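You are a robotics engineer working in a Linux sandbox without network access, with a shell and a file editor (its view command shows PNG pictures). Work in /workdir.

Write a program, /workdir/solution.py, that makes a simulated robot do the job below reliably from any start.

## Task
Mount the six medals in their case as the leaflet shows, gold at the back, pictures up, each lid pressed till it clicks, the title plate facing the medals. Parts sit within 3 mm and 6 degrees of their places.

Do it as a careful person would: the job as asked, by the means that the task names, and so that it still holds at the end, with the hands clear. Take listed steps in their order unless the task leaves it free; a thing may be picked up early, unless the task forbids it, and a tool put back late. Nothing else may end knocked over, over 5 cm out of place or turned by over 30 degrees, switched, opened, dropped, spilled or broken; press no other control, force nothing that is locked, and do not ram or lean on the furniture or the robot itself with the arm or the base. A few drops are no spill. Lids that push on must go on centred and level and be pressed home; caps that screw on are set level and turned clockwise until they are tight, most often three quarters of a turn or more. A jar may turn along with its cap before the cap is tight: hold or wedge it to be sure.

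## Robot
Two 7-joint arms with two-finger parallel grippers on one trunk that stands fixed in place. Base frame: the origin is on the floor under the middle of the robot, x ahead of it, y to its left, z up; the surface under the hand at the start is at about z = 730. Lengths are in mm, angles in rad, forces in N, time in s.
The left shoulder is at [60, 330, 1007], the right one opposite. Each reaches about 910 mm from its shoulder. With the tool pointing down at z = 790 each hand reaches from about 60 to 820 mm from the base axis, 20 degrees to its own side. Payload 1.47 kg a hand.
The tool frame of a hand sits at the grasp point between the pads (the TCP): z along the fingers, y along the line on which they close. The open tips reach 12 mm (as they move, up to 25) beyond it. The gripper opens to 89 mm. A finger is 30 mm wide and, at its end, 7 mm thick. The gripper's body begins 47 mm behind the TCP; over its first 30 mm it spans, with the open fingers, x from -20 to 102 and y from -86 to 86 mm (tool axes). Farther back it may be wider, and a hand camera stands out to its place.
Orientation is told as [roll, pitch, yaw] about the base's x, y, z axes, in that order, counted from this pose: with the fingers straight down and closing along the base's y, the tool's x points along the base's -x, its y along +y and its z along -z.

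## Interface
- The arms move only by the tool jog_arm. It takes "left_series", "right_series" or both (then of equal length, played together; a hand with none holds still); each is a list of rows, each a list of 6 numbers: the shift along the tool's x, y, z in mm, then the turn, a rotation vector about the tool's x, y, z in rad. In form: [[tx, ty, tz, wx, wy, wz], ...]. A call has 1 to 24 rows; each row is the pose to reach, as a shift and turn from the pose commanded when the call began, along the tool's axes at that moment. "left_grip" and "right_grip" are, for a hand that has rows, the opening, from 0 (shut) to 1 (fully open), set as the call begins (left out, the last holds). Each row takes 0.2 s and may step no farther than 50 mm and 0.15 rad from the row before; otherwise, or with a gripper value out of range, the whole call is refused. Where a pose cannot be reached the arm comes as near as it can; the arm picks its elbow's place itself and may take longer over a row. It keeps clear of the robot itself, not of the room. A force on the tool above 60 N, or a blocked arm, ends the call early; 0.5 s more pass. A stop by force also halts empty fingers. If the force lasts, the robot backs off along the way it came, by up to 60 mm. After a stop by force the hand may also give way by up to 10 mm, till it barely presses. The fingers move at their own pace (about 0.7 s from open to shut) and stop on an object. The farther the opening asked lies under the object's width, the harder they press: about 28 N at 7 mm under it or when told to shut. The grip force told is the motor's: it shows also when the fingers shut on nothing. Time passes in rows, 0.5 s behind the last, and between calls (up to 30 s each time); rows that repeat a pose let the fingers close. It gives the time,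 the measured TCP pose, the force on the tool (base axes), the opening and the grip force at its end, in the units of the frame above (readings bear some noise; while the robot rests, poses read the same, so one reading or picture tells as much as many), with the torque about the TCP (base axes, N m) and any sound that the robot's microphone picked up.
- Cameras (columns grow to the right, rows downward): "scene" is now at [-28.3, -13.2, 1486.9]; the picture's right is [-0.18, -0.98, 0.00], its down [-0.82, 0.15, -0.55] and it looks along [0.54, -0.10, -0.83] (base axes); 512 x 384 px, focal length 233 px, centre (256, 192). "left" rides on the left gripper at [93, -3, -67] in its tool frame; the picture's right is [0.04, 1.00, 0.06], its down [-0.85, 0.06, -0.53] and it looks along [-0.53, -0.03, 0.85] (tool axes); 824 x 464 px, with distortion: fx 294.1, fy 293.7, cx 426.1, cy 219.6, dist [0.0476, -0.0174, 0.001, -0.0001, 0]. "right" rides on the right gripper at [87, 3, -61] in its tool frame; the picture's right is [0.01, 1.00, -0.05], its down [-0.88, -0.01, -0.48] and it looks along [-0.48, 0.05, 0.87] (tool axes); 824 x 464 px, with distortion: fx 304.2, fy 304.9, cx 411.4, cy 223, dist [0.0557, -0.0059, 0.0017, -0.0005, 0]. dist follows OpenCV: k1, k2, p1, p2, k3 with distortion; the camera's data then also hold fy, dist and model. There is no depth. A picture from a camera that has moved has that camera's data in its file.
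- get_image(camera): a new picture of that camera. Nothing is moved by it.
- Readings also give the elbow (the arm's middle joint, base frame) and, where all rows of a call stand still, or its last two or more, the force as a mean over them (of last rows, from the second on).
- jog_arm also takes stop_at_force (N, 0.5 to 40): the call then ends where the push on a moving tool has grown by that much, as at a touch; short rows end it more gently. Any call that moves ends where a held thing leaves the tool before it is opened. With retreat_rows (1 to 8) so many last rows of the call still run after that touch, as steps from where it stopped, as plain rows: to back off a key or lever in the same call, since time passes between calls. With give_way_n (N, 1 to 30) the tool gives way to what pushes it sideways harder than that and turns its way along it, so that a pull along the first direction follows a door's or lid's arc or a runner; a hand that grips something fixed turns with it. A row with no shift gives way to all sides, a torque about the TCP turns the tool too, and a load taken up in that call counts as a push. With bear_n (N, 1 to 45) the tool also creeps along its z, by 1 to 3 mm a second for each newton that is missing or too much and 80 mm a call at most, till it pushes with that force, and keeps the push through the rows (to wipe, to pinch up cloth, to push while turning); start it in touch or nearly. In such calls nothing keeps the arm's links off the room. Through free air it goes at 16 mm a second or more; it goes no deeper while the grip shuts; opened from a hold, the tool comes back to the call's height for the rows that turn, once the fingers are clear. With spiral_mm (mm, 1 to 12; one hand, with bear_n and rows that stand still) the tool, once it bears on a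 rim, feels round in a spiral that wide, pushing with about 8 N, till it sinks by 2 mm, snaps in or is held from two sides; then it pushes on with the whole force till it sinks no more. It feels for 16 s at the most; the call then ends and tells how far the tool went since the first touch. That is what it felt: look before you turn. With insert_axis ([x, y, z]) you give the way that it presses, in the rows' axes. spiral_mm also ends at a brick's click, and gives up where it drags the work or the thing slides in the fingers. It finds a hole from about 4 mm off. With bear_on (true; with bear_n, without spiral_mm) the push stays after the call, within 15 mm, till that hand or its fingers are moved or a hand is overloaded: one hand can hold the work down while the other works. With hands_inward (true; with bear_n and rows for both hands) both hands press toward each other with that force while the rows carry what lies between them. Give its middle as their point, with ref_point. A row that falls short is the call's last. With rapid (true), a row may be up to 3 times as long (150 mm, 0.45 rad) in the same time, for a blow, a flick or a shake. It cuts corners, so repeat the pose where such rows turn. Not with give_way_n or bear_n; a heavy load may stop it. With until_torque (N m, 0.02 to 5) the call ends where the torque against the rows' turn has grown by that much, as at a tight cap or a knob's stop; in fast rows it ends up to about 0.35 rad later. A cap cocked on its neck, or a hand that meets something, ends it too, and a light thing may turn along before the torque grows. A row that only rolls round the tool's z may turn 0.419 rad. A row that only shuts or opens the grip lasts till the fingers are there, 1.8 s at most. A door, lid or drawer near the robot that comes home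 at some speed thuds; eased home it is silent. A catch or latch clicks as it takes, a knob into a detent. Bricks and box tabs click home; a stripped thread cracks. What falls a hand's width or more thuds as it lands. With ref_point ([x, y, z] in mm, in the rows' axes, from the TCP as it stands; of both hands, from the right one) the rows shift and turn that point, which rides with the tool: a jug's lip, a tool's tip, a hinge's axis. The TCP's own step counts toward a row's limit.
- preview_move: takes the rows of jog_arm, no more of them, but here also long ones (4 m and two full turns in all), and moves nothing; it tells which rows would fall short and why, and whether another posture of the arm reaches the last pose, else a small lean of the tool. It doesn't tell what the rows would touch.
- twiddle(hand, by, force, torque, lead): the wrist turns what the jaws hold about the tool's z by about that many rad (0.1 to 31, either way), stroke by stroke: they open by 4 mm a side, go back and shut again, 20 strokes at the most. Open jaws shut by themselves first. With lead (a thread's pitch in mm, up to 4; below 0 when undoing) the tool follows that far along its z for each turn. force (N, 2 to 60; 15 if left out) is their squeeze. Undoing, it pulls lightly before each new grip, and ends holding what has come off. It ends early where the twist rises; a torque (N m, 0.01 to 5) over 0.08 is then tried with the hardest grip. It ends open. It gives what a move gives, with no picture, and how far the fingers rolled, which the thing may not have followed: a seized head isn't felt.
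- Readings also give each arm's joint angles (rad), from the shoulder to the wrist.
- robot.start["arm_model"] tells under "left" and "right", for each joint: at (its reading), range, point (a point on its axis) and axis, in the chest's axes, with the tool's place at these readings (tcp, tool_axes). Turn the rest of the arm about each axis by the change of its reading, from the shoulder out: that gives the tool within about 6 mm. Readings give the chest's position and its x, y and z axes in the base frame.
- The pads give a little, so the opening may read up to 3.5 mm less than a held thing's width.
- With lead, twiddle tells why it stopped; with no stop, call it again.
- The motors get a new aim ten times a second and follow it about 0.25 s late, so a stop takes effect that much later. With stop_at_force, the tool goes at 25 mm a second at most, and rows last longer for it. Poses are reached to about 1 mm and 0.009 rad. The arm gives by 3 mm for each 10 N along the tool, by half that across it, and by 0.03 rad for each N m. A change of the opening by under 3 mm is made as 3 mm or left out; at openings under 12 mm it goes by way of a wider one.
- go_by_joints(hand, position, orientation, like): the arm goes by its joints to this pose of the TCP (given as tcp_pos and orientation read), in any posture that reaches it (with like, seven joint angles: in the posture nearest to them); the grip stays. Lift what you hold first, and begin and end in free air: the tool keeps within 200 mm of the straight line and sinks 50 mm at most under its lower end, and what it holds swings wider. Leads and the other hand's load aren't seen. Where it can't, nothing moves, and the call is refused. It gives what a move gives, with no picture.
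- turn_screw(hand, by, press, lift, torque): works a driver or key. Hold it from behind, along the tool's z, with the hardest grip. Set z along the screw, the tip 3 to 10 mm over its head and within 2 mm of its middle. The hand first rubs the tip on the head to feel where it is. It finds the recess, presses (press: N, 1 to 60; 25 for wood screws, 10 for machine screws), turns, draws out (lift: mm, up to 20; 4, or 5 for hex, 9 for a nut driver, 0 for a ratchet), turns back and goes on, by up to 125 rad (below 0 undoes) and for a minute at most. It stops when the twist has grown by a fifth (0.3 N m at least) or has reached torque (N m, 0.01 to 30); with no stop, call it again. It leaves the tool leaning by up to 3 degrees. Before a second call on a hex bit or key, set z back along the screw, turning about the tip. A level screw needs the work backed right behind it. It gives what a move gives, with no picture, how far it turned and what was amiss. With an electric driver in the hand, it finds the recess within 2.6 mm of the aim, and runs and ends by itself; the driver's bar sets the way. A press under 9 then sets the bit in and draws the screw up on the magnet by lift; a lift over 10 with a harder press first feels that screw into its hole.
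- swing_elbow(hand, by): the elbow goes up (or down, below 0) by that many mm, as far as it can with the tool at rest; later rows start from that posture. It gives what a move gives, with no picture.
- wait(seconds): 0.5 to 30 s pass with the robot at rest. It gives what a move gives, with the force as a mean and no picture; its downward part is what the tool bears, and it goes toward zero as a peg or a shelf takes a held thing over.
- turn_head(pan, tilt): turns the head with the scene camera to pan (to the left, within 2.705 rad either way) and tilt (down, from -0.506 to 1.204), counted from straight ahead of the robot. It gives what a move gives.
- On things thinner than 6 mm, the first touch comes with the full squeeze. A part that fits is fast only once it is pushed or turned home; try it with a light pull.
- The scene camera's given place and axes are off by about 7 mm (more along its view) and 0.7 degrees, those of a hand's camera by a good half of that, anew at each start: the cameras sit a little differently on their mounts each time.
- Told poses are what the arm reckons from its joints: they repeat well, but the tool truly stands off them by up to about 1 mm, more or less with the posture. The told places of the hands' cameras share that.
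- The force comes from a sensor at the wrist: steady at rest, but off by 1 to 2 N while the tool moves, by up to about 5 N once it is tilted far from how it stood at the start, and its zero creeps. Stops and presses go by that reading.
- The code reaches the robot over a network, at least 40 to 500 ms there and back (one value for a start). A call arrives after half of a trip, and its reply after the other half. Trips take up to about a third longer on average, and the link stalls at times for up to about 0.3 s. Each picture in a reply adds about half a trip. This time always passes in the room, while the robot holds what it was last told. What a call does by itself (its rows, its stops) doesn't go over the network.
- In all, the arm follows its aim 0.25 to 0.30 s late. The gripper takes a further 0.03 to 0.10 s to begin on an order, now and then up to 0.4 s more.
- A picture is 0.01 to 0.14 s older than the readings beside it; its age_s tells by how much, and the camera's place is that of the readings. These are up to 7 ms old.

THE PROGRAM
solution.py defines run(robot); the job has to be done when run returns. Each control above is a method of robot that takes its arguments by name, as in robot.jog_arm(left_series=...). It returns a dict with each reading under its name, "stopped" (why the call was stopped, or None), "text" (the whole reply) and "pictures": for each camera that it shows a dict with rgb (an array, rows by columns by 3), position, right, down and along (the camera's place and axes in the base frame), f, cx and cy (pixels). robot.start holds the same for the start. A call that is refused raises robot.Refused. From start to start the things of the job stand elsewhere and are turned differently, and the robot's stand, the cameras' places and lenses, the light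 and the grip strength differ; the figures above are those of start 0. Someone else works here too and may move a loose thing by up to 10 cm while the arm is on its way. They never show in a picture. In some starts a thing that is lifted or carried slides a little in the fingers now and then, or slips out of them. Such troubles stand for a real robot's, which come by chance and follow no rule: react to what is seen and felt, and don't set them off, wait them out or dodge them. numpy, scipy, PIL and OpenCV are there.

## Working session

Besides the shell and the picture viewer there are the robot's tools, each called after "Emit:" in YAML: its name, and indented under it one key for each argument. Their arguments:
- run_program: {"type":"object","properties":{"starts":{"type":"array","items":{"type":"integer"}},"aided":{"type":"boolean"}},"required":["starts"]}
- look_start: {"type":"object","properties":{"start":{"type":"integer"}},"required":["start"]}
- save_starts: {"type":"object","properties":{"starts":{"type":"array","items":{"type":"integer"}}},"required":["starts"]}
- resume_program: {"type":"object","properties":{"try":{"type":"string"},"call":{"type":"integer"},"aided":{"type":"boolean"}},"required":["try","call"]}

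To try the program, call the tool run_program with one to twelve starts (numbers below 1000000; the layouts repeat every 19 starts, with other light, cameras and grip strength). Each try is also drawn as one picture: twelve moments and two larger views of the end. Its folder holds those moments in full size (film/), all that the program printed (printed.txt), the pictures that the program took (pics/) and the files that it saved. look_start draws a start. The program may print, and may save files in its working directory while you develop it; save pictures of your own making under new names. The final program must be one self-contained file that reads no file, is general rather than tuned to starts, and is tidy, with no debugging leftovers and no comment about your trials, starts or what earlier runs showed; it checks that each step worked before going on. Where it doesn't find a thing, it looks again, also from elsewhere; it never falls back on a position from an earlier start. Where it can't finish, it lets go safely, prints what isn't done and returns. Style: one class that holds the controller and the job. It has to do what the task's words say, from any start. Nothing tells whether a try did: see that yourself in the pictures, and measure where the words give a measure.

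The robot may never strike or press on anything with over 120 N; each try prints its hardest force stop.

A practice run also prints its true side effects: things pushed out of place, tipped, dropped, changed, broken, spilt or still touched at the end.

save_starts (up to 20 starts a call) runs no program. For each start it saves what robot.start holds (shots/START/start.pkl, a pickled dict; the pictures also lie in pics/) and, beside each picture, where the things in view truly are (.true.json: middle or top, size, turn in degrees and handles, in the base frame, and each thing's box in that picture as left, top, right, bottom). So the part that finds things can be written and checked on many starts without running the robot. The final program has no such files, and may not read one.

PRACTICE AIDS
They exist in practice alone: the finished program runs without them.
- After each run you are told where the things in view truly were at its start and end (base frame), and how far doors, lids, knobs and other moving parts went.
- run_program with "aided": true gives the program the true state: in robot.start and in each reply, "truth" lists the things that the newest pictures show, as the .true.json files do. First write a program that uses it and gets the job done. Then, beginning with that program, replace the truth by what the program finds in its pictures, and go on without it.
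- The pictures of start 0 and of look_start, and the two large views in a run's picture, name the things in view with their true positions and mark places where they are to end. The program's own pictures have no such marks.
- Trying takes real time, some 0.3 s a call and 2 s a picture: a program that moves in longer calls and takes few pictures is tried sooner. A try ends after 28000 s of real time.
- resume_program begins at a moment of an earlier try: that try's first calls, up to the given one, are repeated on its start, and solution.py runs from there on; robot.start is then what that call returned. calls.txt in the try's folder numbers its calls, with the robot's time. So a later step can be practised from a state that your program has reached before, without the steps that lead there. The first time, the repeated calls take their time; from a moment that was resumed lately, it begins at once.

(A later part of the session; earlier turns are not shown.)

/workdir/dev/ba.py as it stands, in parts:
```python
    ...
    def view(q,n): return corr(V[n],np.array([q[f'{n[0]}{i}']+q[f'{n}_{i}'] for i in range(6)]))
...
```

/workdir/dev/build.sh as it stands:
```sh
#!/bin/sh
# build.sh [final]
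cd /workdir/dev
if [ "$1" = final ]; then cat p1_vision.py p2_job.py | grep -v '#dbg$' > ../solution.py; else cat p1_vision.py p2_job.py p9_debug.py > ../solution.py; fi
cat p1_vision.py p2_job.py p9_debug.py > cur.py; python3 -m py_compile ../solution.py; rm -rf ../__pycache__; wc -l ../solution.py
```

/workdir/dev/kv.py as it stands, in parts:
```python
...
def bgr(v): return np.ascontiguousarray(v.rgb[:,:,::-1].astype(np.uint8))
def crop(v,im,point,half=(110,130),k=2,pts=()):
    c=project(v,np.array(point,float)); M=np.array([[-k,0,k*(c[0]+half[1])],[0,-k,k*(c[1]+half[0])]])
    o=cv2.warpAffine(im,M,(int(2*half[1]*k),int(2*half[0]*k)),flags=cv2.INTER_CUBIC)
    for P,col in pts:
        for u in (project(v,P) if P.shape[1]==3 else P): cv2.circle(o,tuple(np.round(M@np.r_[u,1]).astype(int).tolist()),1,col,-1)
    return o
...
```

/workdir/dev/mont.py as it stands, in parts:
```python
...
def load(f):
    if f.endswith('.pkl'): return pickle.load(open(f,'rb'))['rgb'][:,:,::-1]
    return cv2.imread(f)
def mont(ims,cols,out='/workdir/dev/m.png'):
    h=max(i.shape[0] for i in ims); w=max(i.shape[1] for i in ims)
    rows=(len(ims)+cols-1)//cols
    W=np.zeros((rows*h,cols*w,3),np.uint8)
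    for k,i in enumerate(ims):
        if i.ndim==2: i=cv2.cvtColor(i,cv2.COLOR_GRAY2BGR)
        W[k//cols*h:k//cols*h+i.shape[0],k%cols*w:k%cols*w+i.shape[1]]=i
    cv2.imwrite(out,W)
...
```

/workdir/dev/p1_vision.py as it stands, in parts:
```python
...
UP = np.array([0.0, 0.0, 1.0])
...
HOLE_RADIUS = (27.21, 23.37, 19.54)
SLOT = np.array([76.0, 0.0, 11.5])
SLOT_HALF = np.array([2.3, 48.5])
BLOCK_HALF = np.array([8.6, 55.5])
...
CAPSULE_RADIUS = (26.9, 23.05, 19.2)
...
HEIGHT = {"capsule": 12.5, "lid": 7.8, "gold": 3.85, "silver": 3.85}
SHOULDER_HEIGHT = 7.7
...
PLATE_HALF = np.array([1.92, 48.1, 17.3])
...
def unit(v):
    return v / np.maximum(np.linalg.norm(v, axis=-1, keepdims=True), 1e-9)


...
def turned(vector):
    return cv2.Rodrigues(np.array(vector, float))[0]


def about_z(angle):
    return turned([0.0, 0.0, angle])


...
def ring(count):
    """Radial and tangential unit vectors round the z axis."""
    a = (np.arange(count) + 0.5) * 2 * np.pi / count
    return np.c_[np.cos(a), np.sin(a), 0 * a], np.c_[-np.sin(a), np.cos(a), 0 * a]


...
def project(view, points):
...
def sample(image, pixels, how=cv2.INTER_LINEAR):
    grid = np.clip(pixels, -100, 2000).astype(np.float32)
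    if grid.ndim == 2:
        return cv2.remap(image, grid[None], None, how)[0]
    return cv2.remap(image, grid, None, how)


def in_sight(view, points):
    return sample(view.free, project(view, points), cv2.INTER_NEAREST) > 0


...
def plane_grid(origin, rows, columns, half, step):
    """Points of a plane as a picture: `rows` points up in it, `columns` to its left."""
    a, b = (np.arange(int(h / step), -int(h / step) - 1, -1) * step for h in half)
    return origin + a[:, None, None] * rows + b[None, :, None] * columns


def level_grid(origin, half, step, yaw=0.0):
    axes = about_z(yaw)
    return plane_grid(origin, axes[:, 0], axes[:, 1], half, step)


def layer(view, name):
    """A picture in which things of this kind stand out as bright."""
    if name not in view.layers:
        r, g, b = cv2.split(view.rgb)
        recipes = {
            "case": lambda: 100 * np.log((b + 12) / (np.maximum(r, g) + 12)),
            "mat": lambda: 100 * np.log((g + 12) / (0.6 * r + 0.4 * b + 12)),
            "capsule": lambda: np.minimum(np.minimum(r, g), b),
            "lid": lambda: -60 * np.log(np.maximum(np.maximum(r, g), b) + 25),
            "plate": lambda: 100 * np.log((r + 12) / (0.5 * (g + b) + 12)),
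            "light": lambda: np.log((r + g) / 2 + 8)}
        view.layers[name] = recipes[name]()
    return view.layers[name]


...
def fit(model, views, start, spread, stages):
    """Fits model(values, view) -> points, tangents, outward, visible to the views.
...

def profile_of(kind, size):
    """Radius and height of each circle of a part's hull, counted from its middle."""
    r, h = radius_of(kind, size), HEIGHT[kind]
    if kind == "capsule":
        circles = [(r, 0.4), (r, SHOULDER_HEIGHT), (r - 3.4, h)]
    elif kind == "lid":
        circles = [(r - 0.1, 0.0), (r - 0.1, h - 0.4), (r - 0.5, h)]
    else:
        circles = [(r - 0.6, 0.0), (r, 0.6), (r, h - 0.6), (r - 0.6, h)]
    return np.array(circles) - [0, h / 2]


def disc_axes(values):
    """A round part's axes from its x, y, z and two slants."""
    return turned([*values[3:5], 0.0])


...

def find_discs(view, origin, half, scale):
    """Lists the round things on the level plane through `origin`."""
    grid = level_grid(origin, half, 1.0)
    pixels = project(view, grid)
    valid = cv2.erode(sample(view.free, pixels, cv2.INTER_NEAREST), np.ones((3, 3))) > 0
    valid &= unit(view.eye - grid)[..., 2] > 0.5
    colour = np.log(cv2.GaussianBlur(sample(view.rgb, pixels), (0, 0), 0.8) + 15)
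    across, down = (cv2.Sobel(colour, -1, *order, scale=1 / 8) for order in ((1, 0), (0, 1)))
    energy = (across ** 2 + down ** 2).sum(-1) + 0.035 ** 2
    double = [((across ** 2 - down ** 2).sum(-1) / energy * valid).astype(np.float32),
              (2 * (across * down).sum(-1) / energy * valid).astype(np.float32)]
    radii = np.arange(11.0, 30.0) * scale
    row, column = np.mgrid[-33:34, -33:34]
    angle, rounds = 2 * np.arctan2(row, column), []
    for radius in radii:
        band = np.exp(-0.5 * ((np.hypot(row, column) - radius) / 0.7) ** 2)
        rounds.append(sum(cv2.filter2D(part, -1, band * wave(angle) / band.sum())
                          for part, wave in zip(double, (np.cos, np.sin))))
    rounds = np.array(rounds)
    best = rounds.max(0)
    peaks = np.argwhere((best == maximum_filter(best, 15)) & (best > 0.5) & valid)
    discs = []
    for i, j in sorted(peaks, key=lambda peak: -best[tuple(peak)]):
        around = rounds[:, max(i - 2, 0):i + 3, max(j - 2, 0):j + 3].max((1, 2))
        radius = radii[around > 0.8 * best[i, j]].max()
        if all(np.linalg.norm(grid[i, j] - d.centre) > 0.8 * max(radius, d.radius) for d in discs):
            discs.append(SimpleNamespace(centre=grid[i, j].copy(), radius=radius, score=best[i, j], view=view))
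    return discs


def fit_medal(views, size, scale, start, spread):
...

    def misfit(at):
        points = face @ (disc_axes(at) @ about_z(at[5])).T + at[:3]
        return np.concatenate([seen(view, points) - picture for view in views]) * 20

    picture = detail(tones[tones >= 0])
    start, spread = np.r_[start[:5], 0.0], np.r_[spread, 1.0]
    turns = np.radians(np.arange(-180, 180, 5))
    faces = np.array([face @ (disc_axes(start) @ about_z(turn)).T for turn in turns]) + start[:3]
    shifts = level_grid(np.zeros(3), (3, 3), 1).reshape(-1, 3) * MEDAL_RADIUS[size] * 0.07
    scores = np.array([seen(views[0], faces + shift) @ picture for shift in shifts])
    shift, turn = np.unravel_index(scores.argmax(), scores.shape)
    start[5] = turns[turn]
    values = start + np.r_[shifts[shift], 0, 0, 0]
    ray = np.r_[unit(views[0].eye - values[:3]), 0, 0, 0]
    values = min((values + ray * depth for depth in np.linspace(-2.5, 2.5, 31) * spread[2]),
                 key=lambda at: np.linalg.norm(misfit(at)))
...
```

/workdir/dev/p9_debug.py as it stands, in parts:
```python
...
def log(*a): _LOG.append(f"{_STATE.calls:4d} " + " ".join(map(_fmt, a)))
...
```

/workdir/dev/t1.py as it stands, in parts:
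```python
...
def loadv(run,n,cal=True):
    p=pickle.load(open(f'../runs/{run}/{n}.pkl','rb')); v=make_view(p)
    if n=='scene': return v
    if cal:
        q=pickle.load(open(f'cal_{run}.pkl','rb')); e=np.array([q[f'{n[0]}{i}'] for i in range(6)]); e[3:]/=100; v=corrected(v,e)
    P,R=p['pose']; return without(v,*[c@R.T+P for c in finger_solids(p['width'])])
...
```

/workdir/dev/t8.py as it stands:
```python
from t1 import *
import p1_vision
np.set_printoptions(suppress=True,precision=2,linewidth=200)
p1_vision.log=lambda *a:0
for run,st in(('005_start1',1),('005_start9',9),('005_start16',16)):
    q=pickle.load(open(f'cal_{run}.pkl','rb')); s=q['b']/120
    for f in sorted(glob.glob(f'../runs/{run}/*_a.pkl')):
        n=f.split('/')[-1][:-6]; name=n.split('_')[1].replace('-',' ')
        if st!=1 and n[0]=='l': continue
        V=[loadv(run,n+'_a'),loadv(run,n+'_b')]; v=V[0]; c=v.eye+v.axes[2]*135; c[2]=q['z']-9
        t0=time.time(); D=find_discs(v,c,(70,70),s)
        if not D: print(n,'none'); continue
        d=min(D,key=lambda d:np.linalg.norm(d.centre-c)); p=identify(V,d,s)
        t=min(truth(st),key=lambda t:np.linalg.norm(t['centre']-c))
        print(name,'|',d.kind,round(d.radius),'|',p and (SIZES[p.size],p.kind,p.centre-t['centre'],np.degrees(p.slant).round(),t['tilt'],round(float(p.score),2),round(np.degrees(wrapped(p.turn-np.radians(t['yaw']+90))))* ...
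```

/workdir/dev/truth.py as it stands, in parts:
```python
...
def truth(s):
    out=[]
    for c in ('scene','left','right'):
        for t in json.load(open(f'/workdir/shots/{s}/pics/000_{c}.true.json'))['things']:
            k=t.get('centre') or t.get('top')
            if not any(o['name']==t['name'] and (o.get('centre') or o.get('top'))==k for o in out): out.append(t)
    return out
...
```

View /workdir/dev/m.png

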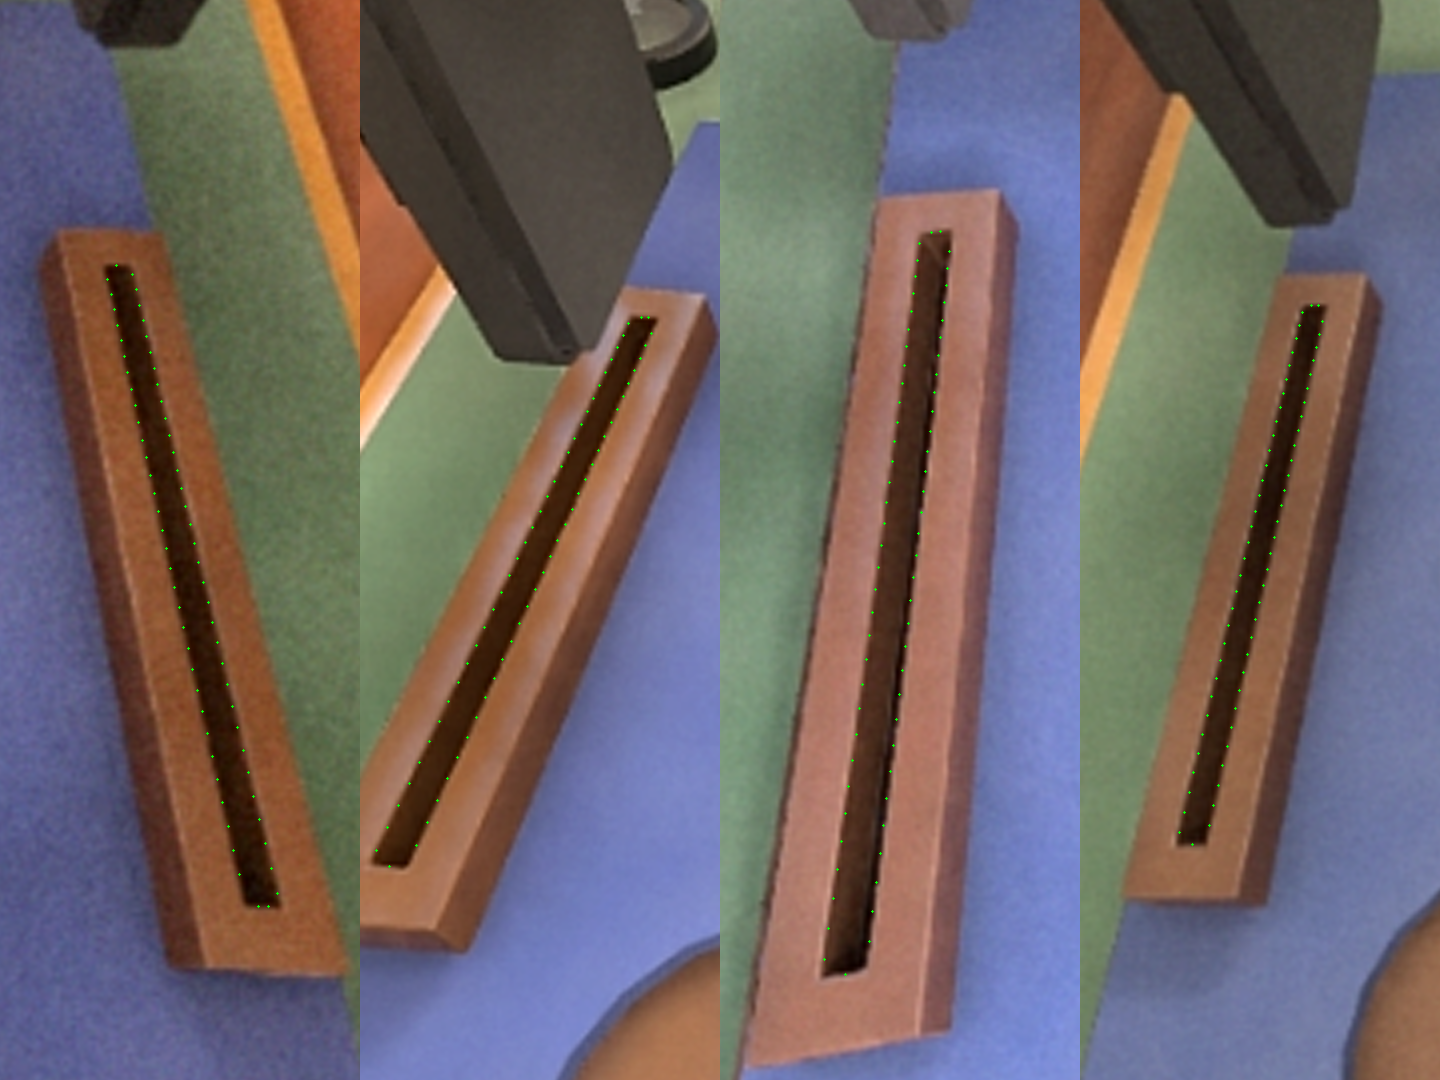

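```bash
cd /workdir/dev; python3 - <<'E'
s=open('p1_vision.py').read()
s=s.replace("SLOT = np.array([76.0, 0.0, 11.5])\nSLOT_HALF = np.array([2.3, 48.5])","SLOT = np.array([76.43, 0.0, 10.45])")
i=s.index('def profile_of'); j=s.index('def find_discs')
s=s[:i]+'''def part_axes(values):
    """A part's axes from its x, y, z, two slants and turn."""
    return turned([*values[3:5], 0.0]) @ about_z(values[5])


def disc_model(kind, size, scale):
    """The outline and the inner rim of a capsule or a lid."""
    r, h = CAPSULE_RADIUS[size], HEIGHT[kind]
    if kind == "capsule":
        profile = [(0, 0), (r - 0.9, 0), (r, 1.5), (r, SHOULDER_HEIGHT), (r - 3.25, h), (r - 4.65, h), (r - 4.65, 8)]
        polarity, always = [1, 1, 1, 1, -1], [0, 0, 1, 0, 0]
    else:
        profile = [(0, 0), (r - 0.15, 0), (r - 0.15, h - 0.4), (r - 0.5, h), (r - 4.85, h), (r - 4.85, h - 0.6), (r, h - 0.6)]
        polarity, always = [1, 1, 1, -1, -1], [0] * 5
    profile = (np.array(profile) - [0, h / 2]) * scale
    faces = unit(np.diff(profile, axis=0)[:, ::-1] * [1, -1])
    radial, tangent = ring(64)
    points, before, after = (np.vstack([a * radial + b * UP for a, b in rows])
                             for rows in (profile[1:-1], faces[:-1], faces[1:]))
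    tangents, outward = np.tile(tangent, (5, 1)), np.vstack([sign * radial for sign in polarity])

    def model(values, view):
        axes = part_axes(values)
        to_eye = (view.eye - values[:3]) @ axes - points
        first, second = (to_eye * before).sum(1) > 0, (to_eye * after).sum(1) > 0
        visible = (first != second) | (second & (np.repeat(always, 64) > 0))
        return points @ axes.T + values[:3], tangents @ axes.T, outward @ axes.T, visible
    return model


'''+s[j:]
s=s.replace("(disc_axes(at) @ about_z(at[5])).T","part_axes(at).T").replace("(disc_axes(start) @ about_z(turn)).T","part_axes([*start[:5], turn]).T")
s=s.replace('''"capsule": lambda: np.minimum(np.minimum(r, g), b),''','''"capsule": lambda: 90 * np.log(np.minimum(np.minimum(r, 1.3 * g), 1.7 * b) + 30),''')
s=s.replace('''"plate": lambda: 100 * np.log((r + 12) / (0.5 * (g + b) + 12)),''','''"plate": lambda: 100 * np.log((r + 6) / (0.5 * (g + b) + 6)),''')
s+='''

# --------------------------------------------------------- the title plate

def plate_model(scale):
    """The plate's outline; its x runs through it and its y along it."""
    rows = []
    for along in range(3):
        length = PLATE_HALF[along] - 1
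        for signs, t in product(product((1, -1), repeat=2), np.linspace(-length, length, int(length / 2) + 5)):
            first, second = np.delete(np.eye(3), along, 0) * np.array(signs)[:, None]
            rows.append(((first + second) * PLATE_HALF + t * np.eye(3)[along], np.eye(3)[along], first, second))
    points, tangents, first, second = np.array(rows).transpose(1, 0, 2)

    def model(values, view):
        axes = part_axes(values)
        to_eye = (view.eye - values[:3]) @ axes - points * scale
        visible = (to_eye * first).sum(1) * (to_eye * second).sum(1) < 0
        return points @ axes.T * scale + values[:3], tangents @ axes.T, (first + second) @ axes.T, visible
    return model


def fit_plate(views, scale, start, spread, reaches=(8, 4)):
    stages = [("plate", reach) for reach in (*reaches, 2)] + [(None, 1.5)]
    return fit(plate_model(scale), views, start, spread, stages)


def search_plate(views, ground, half, scale):
    """Finds a brass-coloured sheet that stands on its edge near the point `ground`."""
    grid = level_grid(ground, half, 1.5)

    def brass(height):
        points = grid + height * scale * UP
        seen = np.array([in_sight(view, points) for view in views])
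        colour = np.array([sample(layer(view, "plate"), project(view, points)) for view in views])
        plain = np.array([np.percentile(c[s], 25) if s.any() else 0 for c, s in zip(colour, seen)])
        votes = np.clip((colour - plain[:, None, None] - 25) / 30, 0, 1)
        return np.where(seen, votes, 1).min(0) * (seen.sum(0) > 1)

    evidence = (brass(18) + brass(24) + brass(30)) / 3 - brass(46) / 2
    patch, best = level_grid(np.zeros(3), (60, 60), 1.5), (0.4, None)
    for turn in np.radians(np.arange(-90, 90, 2)):
        x, y, _ = abs(patch @ about_z(turn) / scale).transpose(2, 0, 1)
        inside = (x < PLATE_HALF[0]) & (y < PLATE_HALF[1])
        around = (x < 12) & (y < PLATE_HALF[1] + 8) & ~inside
        match = cv2.filter2D(evidence, -1, inside / inside.sum() - around / around.sum())
        if match.max() > best[0]:
            foot = grid[np.unravel_index(match.argmax(), match.shape)]
            best = (match.max(), np.r_[foot + PLATE_HALF[2] * scale * UP, 0.0, 0.0, turn])
    return best[1]


def lettering(view, values, scale):
    """How much print the plate's face shows; negative where the view is from behind its x."""
    axes = part_axes(values) * scale
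    side = np.sign((view.eye - values[:3]) @ axes[:, 0])
    face = plane_grid(values[:3] + side * PLATE_HALF[0] * axes[:, 0], axes[:, 2], axes[:, 1], (3, 38), 0.5)
    light = sample(layer(view, "light"), project(view, face))
    return side * (gaussian_filter1d(light, 1.2) - gaussian_filter1d(light, 8)).std()
'''
open('p1_vision.py','w').write(s)
E
sed -i 's/disc_axes/part_axes/' p2_job.py; ./build.sh; cat > t13.py <<'E'
from kv import *
from t1 import loadv,truth
ims=[]
for run,st,names in(('005_start1',1,['left_case4','left_case5','left_case0']),('005_start1',1,['right_case4','right_case5','right_case0']),('005_start9',9,['right_case4','right_case5','right_case0']),('005_start16',16,['right_case4','right_case5','right_case0'])):
    q=pickle.load(open(f'cal_{run}.pkl','rb')); V=[loadv(run,n) for n in names]; s=q['b']/120
    p=search_plate(V,np.array([q['x']-120,q['y'],q['z']-17.3*s]),(150,200),s)
    r=fit_plate(V,s,p,[3,3,1,.02,.1,.05]); t=[t for t in truth(st) if 'plate' in t['name']][0]
    print(p,r.values,round(r.score,2),t['centre'],np.radians(t['yaw']-90).round(3),[round(float(lettering(v,r.values,s)),3) for v in V])
    for v in V:
        P,_,_,vis=plate_model(s)(r.values,v); ims.append(crop(v,(bgr(v)*1.4).clip(0,255).astype(np.uint8),r.values[:3],(90,100),2,[(P[vis],(255,255,0))]))
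mont(ims,4)
E
python3 t13.py; python3 t8.py | grep "lid\|capsule" | grep -v medal | sed 's/array//g' 2>&1 | tail -1; sed -i 's/d.kind,//' t8.py; python3 t8.py | grep -v medal | sed 's/array//g'
```

```text
1113 ../solution.py
[ 359.613 -131.571  759.45     0.       0.       0.035] [ 365.486 -128.981  759.638   -0.031    0.211   -0.006] 0.42 [412.0, -10.0, 759.0] -0.035 [0.417, 0.012, -0.014]
[413.613 -10.071 759.45    0.      0.     -0.035] [413.346  -9.904 756.561  -0.008   0.041  -0.056] 0.57 [412.0, -10.0, 759.0] -0.035 [0.039, 0.078, -0.009]
[564.42  -34.377 764.697   0.      0.      0.209] [563.191 -33.8   765.118  -0.001   0.015   0.2  ] 0.83 [564.0, -34.0, 765.0] 0.192 [0.014, 0.07, -0.009]
[529.884 -92.826 752.052   0.      0.     -0.035] [528.384 -95.388 751.841  -0.009  -0.16   -0.041] 0.66 [527.0, -96.0, 754.0] -0.035 [0.035, 0.084, 0.037]
large capsule | 29 | ('large', 'capsule', ([-0.02, -0.64,  0.29]), ([0., 0.]), 0, 0.9, 0) 0.2
large capsule | 28 | ('large', 'capsule', ([ 0.35, -0.72,  0.11]), ([ -0., -19.]), 18, 0.85, 0) 0.2
medium capsule | 25 | ('medium', 'capsule', ([ 0.48,  0.14, -0.64]), ([ 1., -1.]), 0, 0.85, 0) 0.4
medium capsule | 25 | ('medium', 'capsule', ([ 0.41, -0.26, -0.09]), ([ 0., -0.]), 0, 0.86, 0) 0.4
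large capsule lid | 29 | ('large', 'lid', ([ 0.42, -0.48,  0.27]), ([-0., -0.]), 0, 0.95, 0) 0.2
large capsule lid | 29 | ('large', 'lid', ([ 0.05,  0.29, -0.04]), ([-0.,  0.]), 0, 0.96, 0) 0.2
medium capsule lid | 25 | ('medium', 'lid', ([-0.22, -0.48,  0.26]), ([-0.,  0.]), 0, 0.95, 0) 0.4
small capsule | 22 | ('small', 'capsule', ([-0.13, -0.27,  0.56]), ([-0.,  0.]), 0, 0.9, 0) 0.4
large capsule lid | 29 | ('large', 'lid', ([0.45, 0.29, 0.19]), ([-0., -1.]), 0, 0.84, 0) 0.1
large capsule | 28 | ('large', 'capsule', ([-0.14, -0.01,  0.47]), ([-0., -0.]), 0, 0.91, 0) 0.2
medium capsule lid | 29 | ('large', 'lid', ([-0.13,  0.37,  0.17]), ([0., 0.]), 0, 0.93, 0) 0.1
small capsule | 21 | ('small', 'capsule', ([ 0.53, -0.23,  0.12]), ([-0., -0.]), 0, 0.91, 0) 0.4
large capsule lid | 28 | ('large', 'lid', ([ 0.08, -1.27, -2.38]), ([ 0., -0.]), 0, 0.92, 0) 0.2
large capsule | 28 | ('large', 'capsule', ([-0.32, -0.25, -1.23]), ([0., 2.]), 0, 0.71, 0) 0.2
medium capsule lid | 25 | ('medium', 'lid', ([-0.07,  0.13, -1.72]), ([0., 1.]), 0, 0.94, 0) 0.3
medium capsule | 25 | ('medium', 'capsule', ([-0.79,  0.24, -0.73]), ([0., 1.]), 0, 0.83, 0) 0.3Traceback (most recent call last):
  File "/workdir/dev/t8.py", line 15, in <module>
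    print(name,'|',d.kind,round(d.radius),'|',p and (SIZES[p.size],p.kind,p.centre-t['centre'],np.degrees(p.slant).round(),t['tilt'],round(float(p.score),2),round(np.degrees(wrapped(p.turn-np.radians(t['yaw']+90))))*(p.kind in METALS)),round(time.time()-t0,1))
                   ^^^^^^
AttributeError: 'types.SimpleNamespace' object has no attribute 'kind'
```

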